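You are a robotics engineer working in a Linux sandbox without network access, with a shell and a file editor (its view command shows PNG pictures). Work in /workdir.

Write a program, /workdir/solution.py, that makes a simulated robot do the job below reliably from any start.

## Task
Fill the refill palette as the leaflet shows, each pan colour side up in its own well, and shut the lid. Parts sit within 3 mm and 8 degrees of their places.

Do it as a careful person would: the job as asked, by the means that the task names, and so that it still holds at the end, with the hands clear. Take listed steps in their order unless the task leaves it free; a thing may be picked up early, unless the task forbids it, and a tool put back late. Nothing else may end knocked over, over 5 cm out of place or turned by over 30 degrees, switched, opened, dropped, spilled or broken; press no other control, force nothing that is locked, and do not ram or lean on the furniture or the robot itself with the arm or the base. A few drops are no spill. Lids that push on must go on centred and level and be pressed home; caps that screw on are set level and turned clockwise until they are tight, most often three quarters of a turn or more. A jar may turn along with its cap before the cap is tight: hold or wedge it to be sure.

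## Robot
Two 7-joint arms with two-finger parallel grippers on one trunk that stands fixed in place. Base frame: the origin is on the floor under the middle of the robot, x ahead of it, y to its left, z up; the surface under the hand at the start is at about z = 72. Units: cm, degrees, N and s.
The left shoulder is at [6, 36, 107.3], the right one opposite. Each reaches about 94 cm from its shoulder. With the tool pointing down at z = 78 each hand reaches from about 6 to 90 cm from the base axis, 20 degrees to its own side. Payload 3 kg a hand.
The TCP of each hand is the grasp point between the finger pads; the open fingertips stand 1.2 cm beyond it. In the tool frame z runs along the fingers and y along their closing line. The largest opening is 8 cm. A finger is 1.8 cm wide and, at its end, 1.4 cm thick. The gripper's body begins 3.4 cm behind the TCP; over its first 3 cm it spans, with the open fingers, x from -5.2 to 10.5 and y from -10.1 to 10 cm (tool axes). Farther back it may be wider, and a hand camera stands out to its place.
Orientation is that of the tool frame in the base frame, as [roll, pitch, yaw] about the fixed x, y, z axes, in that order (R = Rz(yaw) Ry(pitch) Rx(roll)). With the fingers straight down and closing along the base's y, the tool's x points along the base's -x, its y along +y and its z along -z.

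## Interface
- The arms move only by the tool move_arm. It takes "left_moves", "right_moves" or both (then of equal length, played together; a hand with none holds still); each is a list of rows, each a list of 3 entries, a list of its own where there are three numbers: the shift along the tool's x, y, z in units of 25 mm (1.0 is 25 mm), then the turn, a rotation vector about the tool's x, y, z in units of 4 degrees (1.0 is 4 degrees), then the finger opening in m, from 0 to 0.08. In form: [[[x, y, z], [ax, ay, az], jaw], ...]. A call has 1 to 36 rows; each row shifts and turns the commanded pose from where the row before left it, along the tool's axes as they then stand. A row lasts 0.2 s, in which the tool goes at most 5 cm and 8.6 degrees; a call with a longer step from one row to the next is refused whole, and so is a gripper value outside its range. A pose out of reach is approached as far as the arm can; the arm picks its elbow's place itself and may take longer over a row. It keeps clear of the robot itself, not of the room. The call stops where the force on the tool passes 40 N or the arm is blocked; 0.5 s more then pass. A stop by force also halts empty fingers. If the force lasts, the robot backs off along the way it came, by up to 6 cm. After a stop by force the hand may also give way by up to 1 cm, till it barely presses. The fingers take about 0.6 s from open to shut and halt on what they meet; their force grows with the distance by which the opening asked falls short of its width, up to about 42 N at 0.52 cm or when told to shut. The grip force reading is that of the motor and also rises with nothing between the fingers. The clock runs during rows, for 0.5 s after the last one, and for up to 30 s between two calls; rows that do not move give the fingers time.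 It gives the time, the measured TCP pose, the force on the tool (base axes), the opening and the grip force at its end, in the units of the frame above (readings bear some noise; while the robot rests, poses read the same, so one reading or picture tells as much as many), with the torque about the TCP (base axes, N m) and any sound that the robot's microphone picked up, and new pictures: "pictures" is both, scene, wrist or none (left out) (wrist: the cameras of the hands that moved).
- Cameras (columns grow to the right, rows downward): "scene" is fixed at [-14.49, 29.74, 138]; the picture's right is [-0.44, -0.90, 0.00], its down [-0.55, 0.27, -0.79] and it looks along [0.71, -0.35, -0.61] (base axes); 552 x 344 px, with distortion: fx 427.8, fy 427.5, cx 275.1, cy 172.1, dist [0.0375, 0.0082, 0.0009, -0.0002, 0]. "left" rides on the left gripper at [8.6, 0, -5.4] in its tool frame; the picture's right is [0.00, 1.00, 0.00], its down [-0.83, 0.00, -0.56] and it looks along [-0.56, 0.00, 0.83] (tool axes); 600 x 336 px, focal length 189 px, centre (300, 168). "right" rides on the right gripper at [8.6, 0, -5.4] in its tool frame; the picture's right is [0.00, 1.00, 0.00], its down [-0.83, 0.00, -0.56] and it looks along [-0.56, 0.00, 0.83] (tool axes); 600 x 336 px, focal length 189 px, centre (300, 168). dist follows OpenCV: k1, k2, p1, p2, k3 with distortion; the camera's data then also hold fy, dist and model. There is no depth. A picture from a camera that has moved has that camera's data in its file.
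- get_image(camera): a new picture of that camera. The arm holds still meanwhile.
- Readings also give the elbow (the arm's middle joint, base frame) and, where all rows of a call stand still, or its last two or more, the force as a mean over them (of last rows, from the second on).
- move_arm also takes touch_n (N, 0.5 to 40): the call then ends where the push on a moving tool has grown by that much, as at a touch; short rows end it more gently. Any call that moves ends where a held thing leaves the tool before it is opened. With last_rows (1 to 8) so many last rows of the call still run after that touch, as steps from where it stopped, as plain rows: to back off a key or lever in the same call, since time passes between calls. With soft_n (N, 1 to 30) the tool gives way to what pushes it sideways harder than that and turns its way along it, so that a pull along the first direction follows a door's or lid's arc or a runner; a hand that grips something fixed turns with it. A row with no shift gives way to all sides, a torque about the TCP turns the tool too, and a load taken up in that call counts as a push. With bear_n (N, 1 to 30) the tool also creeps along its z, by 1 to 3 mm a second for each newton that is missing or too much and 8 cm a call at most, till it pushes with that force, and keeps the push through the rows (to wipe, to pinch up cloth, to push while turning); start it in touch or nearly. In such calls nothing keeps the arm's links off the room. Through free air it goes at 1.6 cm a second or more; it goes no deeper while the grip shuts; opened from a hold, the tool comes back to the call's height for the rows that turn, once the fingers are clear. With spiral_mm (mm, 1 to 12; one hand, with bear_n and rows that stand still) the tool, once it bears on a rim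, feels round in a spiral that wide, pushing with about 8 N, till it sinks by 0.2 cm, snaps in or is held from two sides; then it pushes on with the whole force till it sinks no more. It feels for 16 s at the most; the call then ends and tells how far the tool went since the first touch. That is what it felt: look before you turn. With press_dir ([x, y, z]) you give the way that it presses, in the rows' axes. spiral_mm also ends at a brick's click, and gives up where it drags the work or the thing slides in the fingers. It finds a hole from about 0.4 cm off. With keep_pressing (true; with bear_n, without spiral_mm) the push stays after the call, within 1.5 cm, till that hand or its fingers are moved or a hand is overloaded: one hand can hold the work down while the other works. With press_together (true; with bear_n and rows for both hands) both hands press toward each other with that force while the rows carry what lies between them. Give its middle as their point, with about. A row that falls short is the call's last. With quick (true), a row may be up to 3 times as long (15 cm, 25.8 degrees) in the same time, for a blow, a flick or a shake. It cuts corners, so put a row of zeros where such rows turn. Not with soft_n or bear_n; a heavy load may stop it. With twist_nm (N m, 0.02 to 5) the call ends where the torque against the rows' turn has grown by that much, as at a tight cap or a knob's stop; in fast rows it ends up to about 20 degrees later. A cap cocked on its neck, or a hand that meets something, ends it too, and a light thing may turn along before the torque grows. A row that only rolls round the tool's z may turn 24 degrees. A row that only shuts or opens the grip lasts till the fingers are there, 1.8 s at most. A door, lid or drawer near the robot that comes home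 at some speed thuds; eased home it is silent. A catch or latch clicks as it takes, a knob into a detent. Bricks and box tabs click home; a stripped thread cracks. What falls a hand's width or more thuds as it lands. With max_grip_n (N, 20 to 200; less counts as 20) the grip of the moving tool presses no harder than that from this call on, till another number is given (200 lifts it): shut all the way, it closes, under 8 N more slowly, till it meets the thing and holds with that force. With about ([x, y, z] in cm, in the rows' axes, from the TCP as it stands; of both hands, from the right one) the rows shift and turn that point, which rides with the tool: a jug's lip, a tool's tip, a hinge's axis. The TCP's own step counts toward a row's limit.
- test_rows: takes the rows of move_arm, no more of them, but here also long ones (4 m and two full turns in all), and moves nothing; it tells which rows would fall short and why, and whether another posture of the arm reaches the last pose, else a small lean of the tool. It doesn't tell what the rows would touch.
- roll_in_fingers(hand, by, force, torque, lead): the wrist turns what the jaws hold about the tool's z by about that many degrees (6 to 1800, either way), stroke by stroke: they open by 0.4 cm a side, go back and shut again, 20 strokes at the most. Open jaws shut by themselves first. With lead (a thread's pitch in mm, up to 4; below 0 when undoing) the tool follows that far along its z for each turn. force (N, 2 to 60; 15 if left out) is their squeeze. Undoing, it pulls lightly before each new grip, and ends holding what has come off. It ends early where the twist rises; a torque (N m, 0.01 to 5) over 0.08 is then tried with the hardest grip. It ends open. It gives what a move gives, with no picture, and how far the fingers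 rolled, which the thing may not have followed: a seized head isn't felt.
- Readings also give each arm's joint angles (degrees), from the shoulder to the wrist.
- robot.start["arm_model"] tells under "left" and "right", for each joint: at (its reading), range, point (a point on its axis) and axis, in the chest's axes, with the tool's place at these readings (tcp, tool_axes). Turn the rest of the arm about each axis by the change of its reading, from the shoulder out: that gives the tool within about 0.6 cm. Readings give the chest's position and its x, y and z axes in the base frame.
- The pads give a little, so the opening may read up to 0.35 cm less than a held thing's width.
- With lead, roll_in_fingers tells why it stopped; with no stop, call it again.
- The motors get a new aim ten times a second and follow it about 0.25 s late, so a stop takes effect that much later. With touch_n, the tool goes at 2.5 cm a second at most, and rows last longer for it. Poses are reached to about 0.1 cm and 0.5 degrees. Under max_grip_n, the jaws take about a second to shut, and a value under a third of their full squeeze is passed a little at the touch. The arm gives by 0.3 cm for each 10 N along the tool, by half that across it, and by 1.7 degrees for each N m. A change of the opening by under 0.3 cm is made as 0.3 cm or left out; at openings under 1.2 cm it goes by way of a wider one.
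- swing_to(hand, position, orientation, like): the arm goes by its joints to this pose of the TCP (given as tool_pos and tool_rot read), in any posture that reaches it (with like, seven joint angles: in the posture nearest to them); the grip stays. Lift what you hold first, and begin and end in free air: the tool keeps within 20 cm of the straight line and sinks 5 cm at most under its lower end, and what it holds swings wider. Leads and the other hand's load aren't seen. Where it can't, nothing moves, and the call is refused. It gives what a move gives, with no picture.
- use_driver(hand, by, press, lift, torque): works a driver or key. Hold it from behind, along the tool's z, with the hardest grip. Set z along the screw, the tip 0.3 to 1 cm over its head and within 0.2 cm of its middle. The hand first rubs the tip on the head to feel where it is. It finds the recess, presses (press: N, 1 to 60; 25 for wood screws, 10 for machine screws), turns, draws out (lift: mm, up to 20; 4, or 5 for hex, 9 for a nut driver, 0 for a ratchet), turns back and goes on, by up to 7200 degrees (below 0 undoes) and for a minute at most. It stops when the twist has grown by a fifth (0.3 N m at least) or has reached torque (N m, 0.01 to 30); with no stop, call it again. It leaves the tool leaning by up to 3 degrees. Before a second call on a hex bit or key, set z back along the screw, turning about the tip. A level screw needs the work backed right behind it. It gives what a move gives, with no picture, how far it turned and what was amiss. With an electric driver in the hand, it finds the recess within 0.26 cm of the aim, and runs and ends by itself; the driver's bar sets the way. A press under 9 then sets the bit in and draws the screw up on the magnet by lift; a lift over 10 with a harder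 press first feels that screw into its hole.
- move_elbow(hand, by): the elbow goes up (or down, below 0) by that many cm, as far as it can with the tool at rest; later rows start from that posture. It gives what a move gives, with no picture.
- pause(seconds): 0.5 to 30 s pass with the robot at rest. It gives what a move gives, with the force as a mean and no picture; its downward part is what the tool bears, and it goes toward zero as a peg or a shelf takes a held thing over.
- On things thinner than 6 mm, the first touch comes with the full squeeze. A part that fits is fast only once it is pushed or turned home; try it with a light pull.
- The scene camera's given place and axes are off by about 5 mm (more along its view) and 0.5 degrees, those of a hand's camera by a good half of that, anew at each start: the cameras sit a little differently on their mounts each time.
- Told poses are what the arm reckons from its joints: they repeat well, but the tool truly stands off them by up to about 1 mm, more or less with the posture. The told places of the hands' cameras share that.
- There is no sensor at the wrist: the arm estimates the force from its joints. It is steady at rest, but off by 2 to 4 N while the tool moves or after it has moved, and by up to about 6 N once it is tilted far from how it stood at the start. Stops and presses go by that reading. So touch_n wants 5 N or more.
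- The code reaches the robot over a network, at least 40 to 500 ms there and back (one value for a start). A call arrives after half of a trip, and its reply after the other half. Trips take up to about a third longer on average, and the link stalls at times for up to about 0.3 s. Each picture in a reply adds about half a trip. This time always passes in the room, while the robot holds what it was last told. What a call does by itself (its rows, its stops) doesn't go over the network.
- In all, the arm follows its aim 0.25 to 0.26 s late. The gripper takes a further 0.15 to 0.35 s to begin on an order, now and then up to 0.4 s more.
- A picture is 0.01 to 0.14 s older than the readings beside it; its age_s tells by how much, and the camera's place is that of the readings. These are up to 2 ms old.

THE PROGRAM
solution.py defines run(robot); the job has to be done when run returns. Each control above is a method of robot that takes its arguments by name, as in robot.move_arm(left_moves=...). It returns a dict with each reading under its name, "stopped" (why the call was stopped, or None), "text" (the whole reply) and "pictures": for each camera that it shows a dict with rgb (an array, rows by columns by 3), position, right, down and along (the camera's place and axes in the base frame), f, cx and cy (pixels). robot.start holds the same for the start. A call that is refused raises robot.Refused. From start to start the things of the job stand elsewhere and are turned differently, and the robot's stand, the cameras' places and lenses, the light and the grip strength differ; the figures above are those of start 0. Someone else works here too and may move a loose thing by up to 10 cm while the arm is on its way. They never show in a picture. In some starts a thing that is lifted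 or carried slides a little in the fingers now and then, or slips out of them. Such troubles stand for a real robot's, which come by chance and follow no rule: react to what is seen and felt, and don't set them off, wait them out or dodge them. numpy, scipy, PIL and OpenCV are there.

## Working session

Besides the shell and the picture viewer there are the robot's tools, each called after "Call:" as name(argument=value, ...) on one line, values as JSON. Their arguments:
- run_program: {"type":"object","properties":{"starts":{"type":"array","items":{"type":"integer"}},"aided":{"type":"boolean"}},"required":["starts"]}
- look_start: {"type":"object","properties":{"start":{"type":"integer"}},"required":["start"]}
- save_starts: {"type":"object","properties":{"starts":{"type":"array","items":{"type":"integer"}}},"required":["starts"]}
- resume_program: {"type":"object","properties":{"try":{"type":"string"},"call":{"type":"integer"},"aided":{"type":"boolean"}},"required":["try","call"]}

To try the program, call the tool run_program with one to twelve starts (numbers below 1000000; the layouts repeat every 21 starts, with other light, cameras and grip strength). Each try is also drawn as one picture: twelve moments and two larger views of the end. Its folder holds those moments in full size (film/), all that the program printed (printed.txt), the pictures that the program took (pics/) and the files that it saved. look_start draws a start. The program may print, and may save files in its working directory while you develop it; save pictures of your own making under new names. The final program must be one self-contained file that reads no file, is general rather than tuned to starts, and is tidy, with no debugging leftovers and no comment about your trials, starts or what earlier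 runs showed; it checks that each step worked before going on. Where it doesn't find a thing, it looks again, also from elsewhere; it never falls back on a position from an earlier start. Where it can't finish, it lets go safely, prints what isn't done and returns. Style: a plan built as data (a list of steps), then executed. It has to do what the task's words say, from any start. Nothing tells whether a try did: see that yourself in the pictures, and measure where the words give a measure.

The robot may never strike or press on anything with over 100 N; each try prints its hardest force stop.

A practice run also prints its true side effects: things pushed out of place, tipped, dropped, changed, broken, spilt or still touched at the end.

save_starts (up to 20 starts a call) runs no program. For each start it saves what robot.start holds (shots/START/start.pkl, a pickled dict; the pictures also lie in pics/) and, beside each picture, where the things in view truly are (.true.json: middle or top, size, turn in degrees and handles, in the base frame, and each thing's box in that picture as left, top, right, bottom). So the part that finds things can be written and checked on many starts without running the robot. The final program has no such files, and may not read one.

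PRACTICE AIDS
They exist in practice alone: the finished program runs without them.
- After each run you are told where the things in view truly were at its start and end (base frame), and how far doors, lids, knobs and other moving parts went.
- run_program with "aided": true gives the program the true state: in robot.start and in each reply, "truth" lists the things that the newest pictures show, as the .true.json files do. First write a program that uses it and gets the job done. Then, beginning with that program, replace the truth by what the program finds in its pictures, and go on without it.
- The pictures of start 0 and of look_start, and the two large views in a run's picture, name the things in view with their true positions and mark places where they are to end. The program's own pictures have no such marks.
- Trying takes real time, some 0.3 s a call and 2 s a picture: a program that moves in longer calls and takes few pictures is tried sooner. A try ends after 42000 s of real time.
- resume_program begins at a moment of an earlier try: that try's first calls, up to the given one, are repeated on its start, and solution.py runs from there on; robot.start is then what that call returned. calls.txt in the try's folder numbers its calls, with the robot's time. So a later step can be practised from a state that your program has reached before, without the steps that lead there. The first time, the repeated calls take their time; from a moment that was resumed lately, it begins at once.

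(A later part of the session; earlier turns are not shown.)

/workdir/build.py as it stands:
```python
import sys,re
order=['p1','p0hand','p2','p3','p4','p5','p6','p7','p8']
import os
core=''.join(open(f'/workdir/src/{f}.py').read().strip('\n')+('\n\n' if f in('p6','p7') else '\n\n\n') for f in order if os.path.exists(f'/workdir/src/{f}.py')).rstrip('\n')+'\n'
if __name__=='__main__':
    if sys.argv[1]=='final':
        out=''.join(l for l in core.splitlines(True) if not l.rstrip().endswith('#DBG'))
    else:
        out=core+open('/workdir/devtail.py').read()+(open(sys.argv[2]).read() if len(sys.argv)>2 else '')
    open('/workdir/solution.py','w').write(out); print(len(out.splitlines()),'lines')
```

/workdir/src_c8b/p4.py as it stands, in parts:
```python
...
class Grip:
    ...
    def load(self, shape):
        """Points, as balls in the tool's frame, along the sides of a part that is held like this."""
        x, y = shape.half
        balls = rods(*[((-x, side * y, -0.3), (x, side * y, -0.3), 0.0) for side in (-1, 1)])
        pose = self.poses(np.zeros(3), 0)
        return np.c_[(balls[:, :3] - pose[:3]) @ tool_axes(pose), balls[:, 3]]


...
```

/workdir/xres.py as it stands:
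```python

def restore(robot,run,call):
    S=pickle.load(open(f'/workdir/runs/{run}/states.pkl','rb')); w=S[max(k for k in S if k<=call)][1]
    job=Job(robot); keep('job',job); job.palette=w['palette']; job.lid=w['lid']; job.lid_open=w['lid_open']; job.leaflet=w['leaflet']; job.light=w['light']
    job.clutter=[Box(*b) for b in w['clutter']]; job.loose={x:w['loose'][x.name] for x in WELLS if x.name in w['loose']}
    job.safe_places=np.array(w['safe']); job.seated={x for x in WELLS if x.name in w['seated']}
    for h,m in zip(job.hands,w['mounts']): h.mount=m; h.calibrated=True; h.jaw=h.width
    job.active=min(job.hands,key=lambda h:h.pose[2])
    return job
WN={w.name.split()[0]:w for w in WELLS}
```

View /workdir/runs/029_start24/all.png

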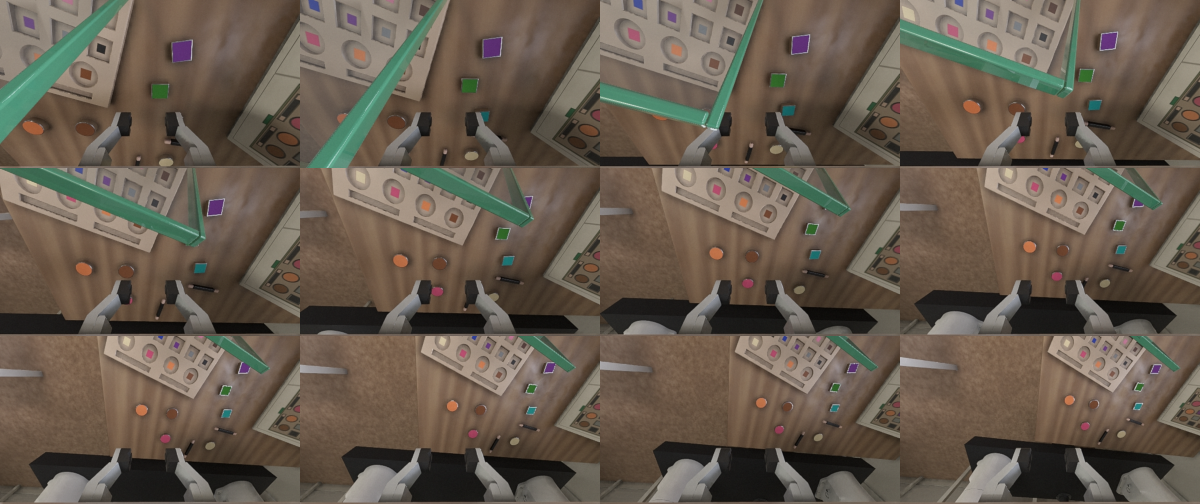

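```bash
cd /workdir && cat xres.py - > x4.py <<'EOF'
def _run(robot):
    run='026_start24'; ims=[]
    R=pickle.load(open(f'/workdir/runs/{run}/rec.pkl','rb'))[1]
    for c in range(164,228):
        n,kw,o=R[c-1]; getattr(robot,n)(**kw)
        if c>173 and (len(kw.get('left_moves') or kw.get('right_moves') or [])>8 or c>222):
            robot.pause(seconds=1.0); p=robot.get_image(camera='scene')['pictures']['scene']; d=np.array([56,4,78])-p['position']; u,v=[int(p[k]+p['f']*(d@p[a])/(d@p['along'])) for k,a in (('cx','right'),('cy','down'))]
            im=cv2.resize(p['rgb'][v-70:v+70,u-95:u+95].astype('u1'),(190,140)); cv2.putText(im,str(c),(3,15),0,.5,(255,255,0),2); ims.append(im)
    while len(ims)%6: ims.append(ims[0]*0)
    cv2.imwrite('all.png',np.vstack([np.hstack(ims[i:i+6]) for i in range(0,len(ims),6)])[:,:,::-1])
EOF
python build.py dev x4.py
```

```text
2105 lines
```

Call:
resume_program(try="026_start24", call=163)

```text
start 24: the program ran to its end; ended at 502 s after 90 calls; force stops 0; side effects: none; picture: runs/030_start24/film.png
truly, at the start (base frame, cm): refill palette middle [56.3, 3.7, 72.6], turned -110.0 degrees; white eyeshadow pan middle [57.3, -21.5, 72.5], turned -50.0 degrees; yellow eyeshadow pan middle [78.5, 9.6, 72.5], turned 108.0 degrees; orange eyeshadow pan middle [39.4, -10.4, 72.5], turned -136.0 degrees; red eyeshadow pan middle [83.8, 8.6, 72.5], turned 34.0 degrees; pink eyeshadow pan middle [77.1, -24.9, 72.5], turned -136.0 degrees; brown eyeshadow pan middle [77.5, -7.9, 72.5], turned -71.0 degrees; green eyeshadow pan middle [73.8, 2.4, 72.5], turned -7.0 degrees; teal eyeshadow pan middle [41.5, -17.1, 72.5], turned -176.0 degrees; blue eyeshadow pan middle [82.9, -14.4, 72.5], turned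 -51.0 degrees; purple eyeshadow pan middle [53.8, -16.5, 72.5], turned -172.0 degrees; grey eyeshadow pan middle [73.8, -17.7, 72.5], turned -77.0 degrees; black eyeshadow pan middle [71.1, -8.8, 72.5], turned -34.0 degrees; highlighter pan middle [29.0, -16.4, 72.5], turned -15.0 degrees; rose blush pan middle [30.8, 0.1, 72.5], turned 22.0 degrees; peach blush pan middle [40.4, 8.8, 72.5], turned -54.0 degrees
truly, at the end (base frame, cm): refill palette middle [56.4, 3.9, 72.6], turned -110.0 degrees; white eyeshadow pan middle [64.7, 11.8, 73.2], turned 160.0 degrees; yellow eyeshadow pan middle [63.4, 7.9, 73.2], turned -110.0 degrees; orange eyeshadow pan middle [61.9, 4.0, 73.2], turned -110.0 degrees; red eyeshadow pan middle [40.0, -8.0, 72.5], turned 47.0 degrees; pink eyeshadow pan middle [77.1, -24.9, 72.5], turned -136.0 degrees; brown eyeshadow pan middle [77.5, -7.9, 72.5], turned -71.0 degrees; green eyeshadow pan middle [48.0, -14.0, 72.5], turned 0.0 degrees; teal eyeshadow pan middle [41.5, -17.1, 72.5], turned -176.0 degrees; blue eyeshadow pan middle [82.9, -14.4, 72.5], turned -51.0 degrees; purple eyeshadow pan middle [53.8, -16.5, 72.5], turned -172.0 degrees; grey eyeshadow pan middle [73.8, -17.7, 72.5], turned -77.0 degrees; black eyeshadow pan middle [46.1, 8.0, 72.5], turned -10.0 degrees; highlighter pan middle [29.0, -16.4, 72.5], turned -15.0 degrees; rose blush pan middle [30.8, 0.1, 72.5], turned 22.0 degrees; peach blush pan middle [40.4, 8.8, 72.5], turned -54.0 degrees
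truly, parts that move: refill palette lid turns from 0 (shut) to 112 (open) degrees: 2.5 at the start, 2.5 to 2.5 on the way, 2.5 at the end
90 calls; slips 0 troubles 0 []
```

View /workdir/runs/030_start24/all.png

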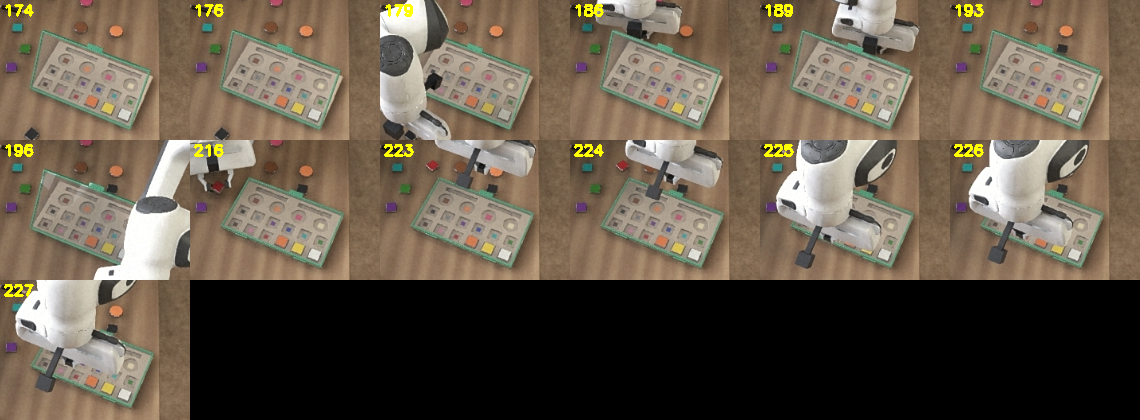

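```bash
cd /workdir && grep -B1 "not where it had been" runs/02[156]*/log.txt | grep " fit " | sed 's/runs.//; s/.log.txt//; s/  */ /g'; for r in runs/02[156]*; do awk '/(SEAT|STAGE) white/{f=1} f&&/ fit square/{print FILENAME,$0; f=0}' $r/log.txt; done | sed 's/runs.//; s/.log.txt//; s/  */ /g; s/fit square//' | awk '{print $1,$2,$(NF-4),$(NF-3),$(NF-2),$(NF-1),$NF}' | tr '\n' ';'
```

```text
021_start8-[63] fit square [ 74.27 12.13 73. 341.31] [0.18 0.1 ] -0.43 [0. 1. 1. 0.] 0.02
025_start8-[64] fit square [ 73.99 12.2 73. 339.88] [-0.11 0.15] -2.06 [0. 1. 1. 0.] 0.02
026_start20-[172] fit square [75.9 2.13 73. 80.52] [0.18 0.13] 0.32 [1. 1. 0. 0.] 0.03
026_start24-[129] fit square [83.8 8.6 73. 30. ] [0. 0.] 0.00 [0. 0. 0. 0.] 0.00
026_start30-[154] fit square [ 64.75 -15.07 73. 45.84] [-0.17 0.25] -4.16 [0. 0.08 0.08 0.25] 0.02
026_start39-[46] fit square [79.44 6.56 73. 60.68] [-0.62 -0. ] 0.68 [0. 0. 0.17 0. ] 0.02
021_start12 [51] [1. 1. 1. 0.] 0.09;021_start13 [45] [0. 1. 1. 1.] 0.07;021_start14 [72] [1. 1. 1. 0.08] 0.03;021_start8 [47] 1. 0.92 1. ] 0.04;021_start8 [63] [0. 1. 1. 0.] 0.02;021_start8 [79] 1. 1. 0. ] 0.01;025_start14 [71] [1. 1. 1. 0.] 0.03;025_start14 [206] [1. 1. 0.5 0.58] 0.03;025_start15 [54] [1. 0.58 1. 0.92] 0.09;025_start16 [50] [1. 1. 1. 0.67] 0.07;025_start19 [50] 1. 1. 1. ] 0.02;025_start8 [47] 1. 0.83 1. ] 0.04;025_start8 [64] [0. 1. 1. 0.] 0.02;025_start8 [75] 1. 1. 0. ] 0.03;026_start20 [66] 1. 0.92 1. ] 0.05;026_start20 [172] [1. 1. 0. 0.] 0.03;026_start20 [187] [1. 1. 1. 0.58] 0.05;026_start21 [46] [1. 1. 0.67 0.92] 0.04;026_start22 [53] 1. 1. 1. ] 0.05;026_start24 [52] 1. 1. 1. ] 0.01;026_start28 [65] 1. 0.83 1. ] 0.05;026_start28 [151] [1. 1. 1. 1.] 0.01;026_start30 [53] [1. 0.75 1. 0.58] 0.02;026_start30 [66] 1. 0.92 0. ] 0.08;026_start39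 [46] 0. 0.17 0. ] 0.02;026_start39 [58] 1. 1. 1. ] 0.08;
```

```bash
cd /workdir && ls && wc -l src/* && cat src/p7*
```

```text
build.py
cal0.py
cal1.py
dev0.py
devtail.py
e1.py
e2.py
e3.py
e4.py
e5.py
ev
lg
lib0.py
mkworlds.py
pics
rs
runs
shots
sim.py
sol_keep.py
solution.py
sq
src
src_c3
src_c5a
src_c6a
src_c6b
src_c7a
src_c7b
src_c8a
src_c8b
start0
sub.py
t1.py
t10.py
t11.py
t12.py
t13.py
t14.py
t15.py
t16.py
t17.py
t18.py
t19.py
t2.py
t20.py
t21.py
t22.py
t23.py
t24.py
t25.py
t26.py
t27.py
t28.py
t29.py
t3.py
t30.py
t31.py
t32.py
t33.py
t34.py
t35.py
t36.py
t37.py
t4.py
t5.py
t6.py
t7.py
t8.py
t9.py
v
vis0.py
x1.py
x2.py
x3.py
x4.py
xdrop.py
xflip.py
xres.py
     5 src/p0hand.py
   227 src/p1.py
   490 src/p2.py
   253 src/p3.py
    98 src/p4.py
   197 src/p5.py
   306 src/p6.py
   288 src/p7.py
   177 src/p8.py
  2041 total
    # ---------------------------------------------------------- choosing moves

    def picks(self, well, spot, hand, grip, skew=0.0, lid=None):
        """The poses at which a hand can take a part from a spot, and their costs."""
        poses = grip.poses(spot, headings_on(well.shape.period, spot[3] + skew))
        load = grip.load(STICK) if well.shape is STICK and skew else ()    # it swings round as the jaws shut
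        costs = grasp_costs(hand, poses, self.obstacles(hand, well, lid), opening_for(well.shape, skew), load)
        return poses[np.isfinite(costs)], costs[np.isfinite(costs)]

    def seatings(self, well, lid=None):
        """The ways to set a part into its well; the fingers come down on the sides where its neighbours leave room."""
        spot, moves = self.well_spot(well), []
        headings = headings_on(180, spot[3] + (0 if well.shape is STICK else 90))
        for hand in self.hands:
            for rank, grip in enumerate(SEATING_GRIPS):
                poses = grip.poses(spot, headings)
                costs = grasp_costs(hand, poses, self.obstacles(hand, well, lid, tray=False), opening_for(well.shape))
                moves += [Move(cost + 0.8 * rank + 4 * (hand is not self.active), hand, grip, 0.0, None, pose)
                          for pose, cost in zip(poses, costs) if np.isfinite(cost)]
        return sorted(moves, key=lambda move: move.cost)

    def upendings(self, well, lid=None):
        """The ways to stand an upside-down pan on its edge at a free place."""
        grip, places, moves = TURNING_GRIPS[well.shape], self.free_places(well), []
        for hand in self.hands:
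            boxes, best = self.obstacles(hand, well, lid), []
            for heading in headings_on(30, 0):
                poses = grip.upended(well.shape, places, heading)
                costs = grasp_costs(hand, poses, boxes, opening_for(well.shape)) + 4 * (hand is not self.active)
                costs += apart_all(poses, self.loose[well]) / 8 + np.maximum(6 - self.inland(poses), 0) / 2
                best += [Move(costs[k], hand, grip, 0.0, None, poses[k]) for k in np.argsort(costs)[:1]]
            moves += sorted(best, key=lambda move: move.cost)[:3]
        return sorted((move for move in moves if np.isfinite(move.cost)), key=lambda move: move.cost)

    def endings(self, well, lid=None):
        """The ways in which a part's next move may end, the best first."""
        return self.upendings(well, lid) if well in self.inverted else self.seatings(well, lid)

    def direct_move(self, well, spot, endings, lid=None):
        """The best way to take a part from a spot straight to one of these endings; None if there is none."""
        best = None
        for ending in endings:
            if best is not None and ending.cost + 2.4 > best.cost:
                break
            for pose, cost in zip(*self.picks(well, spot, ending.hand, ending.grip, lid=lid)):
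                cost += ending.cost + abs(pose[3] - ending.target[3]) / 60
                if best is None or cost < best.cost:
                    best = replace(ending, cost=cost, source=pose)
        return best

    def fetchings(self, well, lid=None):
        """The ways to take a part from where it lies, whatever the hand's lean, the best first."""
        grips, skews = FETCH_GRIPS, SKEWS[well.shape]
        if self.astray(well):
            grips, skews = STRAY_GRIPS, skews[:3]
        return sorted((Move(cost + abs(grip.tilt) / 12 + abs(skew) ** 0.5 / 2 + 20 * abs(grip.bite - FETCH_BITE),
                            hand, grip, skew, pose, None)
                       for hand in self.hands for grip in grips for skew in skews
                       for pose, cost in zip(*self.picks(well, self.loose[well], hand, grip, skew, lid))),
                      key=lambda move: move.cost)

    def free_places(self, well):
        """Places on the table with room for a part and the fingers, the nearest to that part first."""
        places = grid(WORK_HALF, 2.0).reshape(-1, 2) + WORK_MIDDLE
        places = places[self.inland(places) > 1.0]
        places = np.c_[places, np.full(len(places), TABLE + well.shape.height)]
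        boxes = self.obstacles(self.active, well) + [tab_lane(self.palette)] * (self.lid < STEEP)
        room = np.min([box.distance(places) for box in boxes], 0)
        places = places[room > max(well.shape.half[0] + 1.0, 3.6)]
        return places[np.argsort(np.linalg.norm(places - self.loose[well][:3], axis=1))]

    def staging_move(self, well, lid):
        """The best way to move an awkward part to a place from which it can go on."""
        endings, places, best = self.endings(well, lid), self.free_places(well), None
        for fetching in self.fetchings(well)[:4]:
            hand, grip = fetching.hand, fetching.grip
            turns = np.array([0, -20, 20, -40, 40, -70, 70])
            poses = grip.poses(places[:, None], fetching.source[3] + turns).reshape(-1, 5)
            costs = grasp_costs(hand, poses, self.obstacles(hand, well), opening_for(well.shape, fetching.skew))
            costs += fetching.cost + effort(fetching.source, poses) / 6 + apart_all(poses, self.palette) / 8
            for k in np.argsort(costs)[:240:6]:
                if not costs[k] + 5 < (np.inf if best is None else best.cost):
                    break
                spot = np.r_[places[k // len(turns)], poses[k, 3] - DIAGONAL * (fetching.skew == DIAGONAL)]
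                onward = self.direct_move(well, spot, endings, lid)
                cost = costs[k] + onward.cost - endings[0].cost + 2.6 if onward else np.inf
                if cost < (np.inf if best is None else best.cost):
                    best = replace(fetching, cost=cost, target=poses[k])
        return best

    # ---------------------------------------------------------- handling parts

    def sight_part(self, hand, well, move):
        """Look at a part from its hover. Returns the pose at which to grip it."""
        expected = self.loose[well]
        spot = fit_part(hand.look(), well.shape, expected, 0.7, 10.0, well in self.inverted)
        if spot is None:
            self.lose(well, expected)
            raise Trouble("it was not where it had been")
        self.loose[well] = spot
        pose = move.grip.poses(spot, move.source[3] + wrap(spot[3] - expected[3], well.shape.period))
        if np.isinf(grasp_costs(hand, pose[None], self.obstacles(hand, well), opening_for(well.shape, move.skew))):
            raise Trouble("it lay otherwise than it had seemed")
        return pose

    def take(self, well, move):
        """Grip a part and lift it."""
        hand, shape, astray = move.hand, well.shape, self.astray(well)
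        opening = opening_for(shape, move.skew)
        self.go(hand, raised(move.source), opening)
        pose = move.source if astray else self.sight_part(hand, well, move)
        spot = self.loose[well]
        hand.lead(raised(pose, 1.0))
        hand.settle(raised(pose, 1.0), 0.12)
        met = hand.straight(pose, 0.3, touch_n=GUARD)
        if met:
            hand.straight(raised(hand.pose, 0.15))
        if astray or hand.pose[2] < pose[2] + move.grip.bite - 0.2:
            hand.set_jaws(0.0)
        diagonal = move.skew == DIAGONAL
        width = 2 * shape.half[1] * (1.38 if diagonal else 1)
        if abs(hand.width - width + 0.05) > 0.3:
            hand.mishaps.append(pose)
            hand.set_jaws(opening)
            self.lose(well, spot)
            raise Trouble("the fingers did not get it squarely")
        log('held', hand.from_world(spot), hand.pose - pose, met)  #DBG
        hand.hold = Hold(well, move, hand.from_world(spot) * [1, 0, 1, 0] - [0, 0, 0, DIAGONAL * diagonal])
        hand.lead(raised(pose, LIFT))

    def sight_held(self, hand):
        """Measure how far along the fingers a part has come to sit. Returns the view, less that part."""
        view, shape = hand.look(1.2), hand.hold.well.shape
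        seen = fit_part(view, shape, hand.to_world(hand.hold.spot), 0.7, 0.0)
        if seen is not None:
            slide = hand.from_world(seen) - hand.hold.spot
            log('held now', hand.from_world(seen), slide)  #DBG
            if slide[0] > 0.15:    # a part that has sunk in the fingers seems to have come toward the camera
                hand.hold.spot[2] += slide[0] * (hand.hold.spot[2] - CAMERA[2]) / CAMERA[0]
            elif slide[0] < 0:
                hand.hold.spot[:3] += slide[:3] / 2
        part = hand.to_world(hand.hold.spot)
        return view.without([Box.spanning(part[:3], turned("z", part[3]),
                                          (*-np.array(shape.half), -shape.height), (*shape.half, 0))])

    def let_go(self, hand, opening, ease, aside=0.0):
        """Ease off, so that the fingers do not spring down as they open, and rise."""
        hand.hold = None
        hand.set_jaws(opening, ease * hand.axes[2] + (0, aside, 0))
        hand.straight(raised(hand.pose))

    def put_down(self, hand, pose):
        """Lower the held part till it touches the table, and let go. Returns where its top's middle then was."""
        self.go(hand, raised(pose, LIFT), but=hand.hold.well)
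        if not hand.straight(raised(pose, 1.0), touch_n=GUARD):
            hand.straight(raised(pose, -0.2), 0.16, touch_n=6)
        spot = hand.to_world(hand.hold.spot)
        log('put', hand.pose - pose, spot)  #DBG
        self.let_go(hand, hand.width + 1.1, 0.2)
        return spot

    def set_down(self, hand, pose):
        """Put the held part flat on the table."""
        well = hand.hold.well
        spot = self.put_down(hand, pose)
        self.loose[well] = at_height(spot, TABLE + well.shape.height)
        if spot[2] > self.loose[well][2] + 0.4:
            self.lose(well, spot)

    def stage(self, well, lid):
        """Move a part to a handier place on the table."""
        move = self.staging_move(well, lid)
        if move is None:
            self.lose(well, self.loose[well])
            self.active.in_doubt = True
            raise Trouble(f"no hand can get at the {well.name}")
        log('STAGE', well.name, move.hand.name, move.grip, move.skew, move.source, move.target, move.cost)  #DBG
        self.take(well, move)
        self.set_down(move.hand, move.target)

    def turn_over(self, well, move):
        """Stand an upside-down pan on its edge and topple it onto its underside."""
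        log('TURN', well.name, move.hand.name, move.grip, move.source, move.target, move.cost)  #DBG
        self.take(well, move)
        underside = self.put_down(move.hand, move.target)
        self.topple(well, np.r_[to_world(underside, (-well.shape.height / 2, 0))[:2],
                                TABLE + 2 * well.shape.half[0], underside[3]])

    def topple(self, well, spot, turns=(0,)):
        """Push over a pan that stands on its edge with its top at a spot, along the yaw or so far turned from it."""
        self.lose(well, spot)
        pan, options = Box.standing(spot, (well.shape.height / 2, well.shape.half[0])), []
        for hand, grip, turn in product(self.hands, TOPPLING_GRIPS, turns):
            tops = to_world(spot + (0, 0, 0, turn), [(-3.3, 0), (1.2, 0)])
            starts, ends = (grip.poses(top, headings_on(90, spot[3])) for top in tops)
            costs = np.maximum(grasp_costs(hand, starts, self.obstacles(hand) + [pan], 0.0),
                               grasp_costs(hand, ends, self.obstacles(hand), 0.0))
            costs += grip.tilt / 8 + effort(hand.pose, starts) / 15 + np.maximum(6 - self.inland(tops[1:]), 0)
            options += [(cost, hand, start, end) for cost, start, end in zip(costs, starts, ends)]
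        cost, hand, start, end = min(options, key=lambda option: option[0])
        log('TOPPLE', spot, hand.name, start, end, cost)  #DBG
        if np.isinf(cost):
            raise Trouble("no hand can topple it")
        self.go(hand, raised(start), 0.0, more=[pan])
        hand.lead(start, touch_n=GUARD)
        hand.straight(end, 0.4, touch_n=GUARD)
        hand.straight(raised(hand.pose))

    def sits(self, view, well):
        """Whether this view shows a part in the middle of the well."""
        self.place_palette([view], well)
        top = self.well_spot(well)
        seen = fit_part(view, well.shape, top, 0.5)
        log('sits', well.name, seen is not None and (to_local(top, seen), seen[3] - top[3]))  #DBG
        return seen is not None and apart(seen, top) < 0.17

    def leeway(self, hand, well):
        """How far the hand gives way along the fingers' line, so that they open clear of a seated neighbour."""
        offsets = [(self.well_spot(other) - self.well_spot(well))[:3] @ hand.axes for other in self.seated]
        return -0.1 * sum(np.sign(y) for x, y, _ in offsets if abs(x) < 1.5 and abs(y) < 4.5)

    def feel_into_well(self, hand, pose):
        """Lower the held part to a pose; where it lands on the well's rim, try again a little to each side.

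        Returns whether it went all the way down at once.
        """
        rim = -np.inf
        for x, y in FEELING:
            aim = pose + np.r_[turned("z", pose[3]) @ (x + AIM, y, 0), 0, 0]
            hand.lead(raised(aim, 0.8), touch_n=GUARD)
            hand.settle(raised(aim, 0.8), 0.08)
            hand.straight(raised(aim, -0.15), 0.14, touch_n=6)
            log('down', hand.pose - aim, (x, y))  #DBG
            if hand.pose[2] < max(aim[2] + 0.11, rim - 0.42):
                return np.isinf(rim)
            rim = max(rim, hand.pose[2])
            hand.straight(raised(hand.pose, 0.4))
        raise Trouble("it does not go into its well")

    def seat(self, well, move):
        """Take a part to its well and set it in."""
        log('SEAT', well.name, move.hand.name, move.grip, move.source, move.target, move.cost)  #DBG
        hand, shape = move.hand, well.shape
        self.take(well, move)
        self.go(hand, raised(move.target, LIFT + TABLE - FLOOR), but=well)
        if self.seated >= set(CHIPPED) - {well}:    # the last chip shows under the part only from higher up
            hand.lead(raised(move.target))
        view = self.sight_held(hand)
        palette = fit_palette(view, self.palette, self.seated, well)
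        if palette is None:
            self.find_palette_again([view])
            raise Trouble("the palette is not where it was")
        self.palette = at_height(palette, FLOOR)
        top, held = self.well_spot(well, palette), hand.hold.spot
        pose = np.r_[0, 0, 0, hand.pose[3] + wrap(top[3] - hand.to_world(held)[3], shape.period), hand.pose[4]]
        pose[:3] = top[:3] - tool_axes(pose) @ held[:3]
        smoothly = self.feel_into_well(hand, pose)
        opening = 2 * shape.half[1] + {SQUARE: 0.22, ROUND: 0.3, STICK: 0.8}[shape]
        self.let_go(hand, opening, 0.1, self.leeway(hand, well))
        self.lose(well, top)
        if smoothly and self.sits(hand.look(), well):
            del self.lost[well]
            self.seated.add(well)

    def fill(self, well):
        """Bring one part into its well, by way of other places if need be."""
        for _ in range(14):
            if well not in {*self.loose, *self.lost, *self.seated}:
                self.lose(well, self.palette)
            sought = [other for other in self.lost if self.searches[other] < SEARCHES]
            strays = [other for other in self.loose if self.astray(other)]
            if sought:
                self.find_again(sought[0])
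            elif well in self.lost:
                raise Trouble(f"the {well.name} is not to be seen")
            elif strays:
                self.stage(strays[0], self.lid_open)
            elif well in self.seated:
                return
            elif self.lid < self.lid_open - 2:
                self.open_lid()
            elif move := self.direct_move(well, self.loose[well], self.endings(well)):
                (self.turn_over if well in self.inverted else self.seat)(well, move)
            elif self.handiest_lid(well) < self.lid_open:
                self.clear_behind_lid(well)
            else:
                self.stage(well, self.lid)
        raise Trouble("it does not get nearer to its well")
```

```bash
cd /workdir && cat build.py sub.py devtail.py; cat ev; cat lg
```

```text
import sys,re
order=['p1','p0hand','p2','p3','p4','p5','p6','p7','p8']
import os
core=''.join(open(f'/workdir/src/{f}.py').read().strip('\n')+('\n\n' if f in('p6','p7') else '\n\n\n') for f in order if os.path.exists(f'/workdir/src/{f}.py')).rstrip('\n')+'\n'
if __name__=='__main__':
    if sys.argv[1]=='final':
        out=''.join(l for l in core.splitlines(True) if not l.rstrip().endswith('#DBG'))
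    else:
        out=core+open('/workdir/devtail.py').read()+(open(sys.argv[2]).read() if len(sys.argv)>2 else '')
    open('/workdir/solution.py','w').write(out); print(len(out.splitlines()),'lines')
def sub(f,*pairs):
    f='/workdir/src/'+f+'.py'; p=open(f).read()
    for a,b in pairs:
        assert p.count(a)==1,(f,a,p.count(a)); p=p.replace(a,b)
    open(f,'w').write(p)

import pickle, time, traceback
np.set_printoptions(suppress=True, linewidth=250, precision=2, legacy='1.25')
LOG=[]; KEPT={}; REC=[]; CAP=1500
def log(*a): LOG.append('[%d] '%len(REC)+' '.join('%.2f'%x if isinstance(x,(float,np.floating)) else str(x) for x in a))
def keep(k,v): KEPT[k]=v
class Recorder:
    def __init__(s,r): s.r=r; s.start=r.start; s.Refused=r.Refused
    def __getattr__(s,n):
        def call(**kw):
            if len(REC)>=CAP: raise RuntimeError('call cap')
            out=getattr(s.r,n)(**kw)
            REC.append((n,kw,{k:({c:{a:b for a,b in p.items() if a!='rgb'} for c,p in v.items()} if k=='pictures' else v) for k,v in out.items()})); return out
        return call
_run=globals().get('run')
def state(job): return dict(palette=job.palette,lid=job.lid,lid_open=job.lid_open,leaflet=job.leaflet,light=job.light,clutter=[(b.middle,b.axes,b.half) for b in job.clutter],loose={w.name:s.copy() for w,s in job.loose.items()},seated=[w.name for w in job.seated],mounts=[h.mount for h in job.hands],calibrated=[h.calibrated for h in job.hands],active=job.active.name,safe=list(job.safe_places))
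STATES={}
_attempt=attempt
def attempt(job,step):
    STATES[len(REC)]=(step.aim,state(job)); log('STEP',step.aim)
    return _attempt(job,step)
def run(robot):
    t0=time.time()
    try: _run(Recorder(robot))
    except Exception: print(traceback.format_exc()[-500:]); log(traceback.format_exc())
    finally:
        last=next((c[2]['text'] for c in REC[::-1] if 'stops so far' in c[2].get('text','') or 'hardest' in c[2].get('text','')),'')
        print(len(REC),'calls; slips',sum(' SLIP ' in l for l in LOG),'troubles',sum(' TROUBLE ' in l for l in LOG),[l for l in last.splitlines() if 'hardest' in l])
        log('real',time.time()-t0,'cpu',time.process_time())
        open('log.txt','w').write('\n'.join(LOG)+'\n')
        pickle.dump(({k:v for k,v in robot.start.items() if k!='pictures'},REC),open('rec.pkl','wb'))
        pickle.dump(STATES,open('states.pkl','wb'))
#!/bin/bash
# ev RUNPREFIX : troubles, slips, force stops, thuds
for d in /workdir/runs/$1*; do r=$(basename $d); echo "== $r feel:$(grep -c ' down ' $d/log.txt) $(grep -o 'real.*' $d/log.txt)"; grep -E "SLIP|TROUBLE|passed its limit|thud|TURN|TOPPLE|Error|blocked" $d/log.txt | grep -v "slipped out" | sed -E 's/ into its well//; s/set the //; s/ +/ /g; s/\(the readings are from after the stop\)//; s/; the commanded pose is now the measured one//; s/the force on the tool passed its limit/LIMIT/' | cut -c1-${W:-150}; done
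#!/bin/bash
# lg RUN FROM TO [pattern] : log lines by call number, trimmed
awk -v a=$2 -v b=$3 '{n=substr($1,2)+0; if(n>=a&&n<=b)print}' /workdir/runs/$1/log.txt | grep -E "${4:-.}" | sed -E 's/\[[-0-9., ]+\] sw/sw/; s/None t/t/; s/ +/ /g; s/\[ /[/g; s/ \]/]/g; s/stopped in row ([0-9]+) \([a-z ]+\): the force on the tool changed[^;]*;[^t]*the commanded pose is now the measured one/TOUCH\1/; s/; the commanded pose is now the measured one//; s/array//g; s/Grip\(tilt=(-?[0-9]+), shift=([0-9.]+), bite=([0-9.]+)\)/G\1,\2/' | cut -c1-${W:-190}
```

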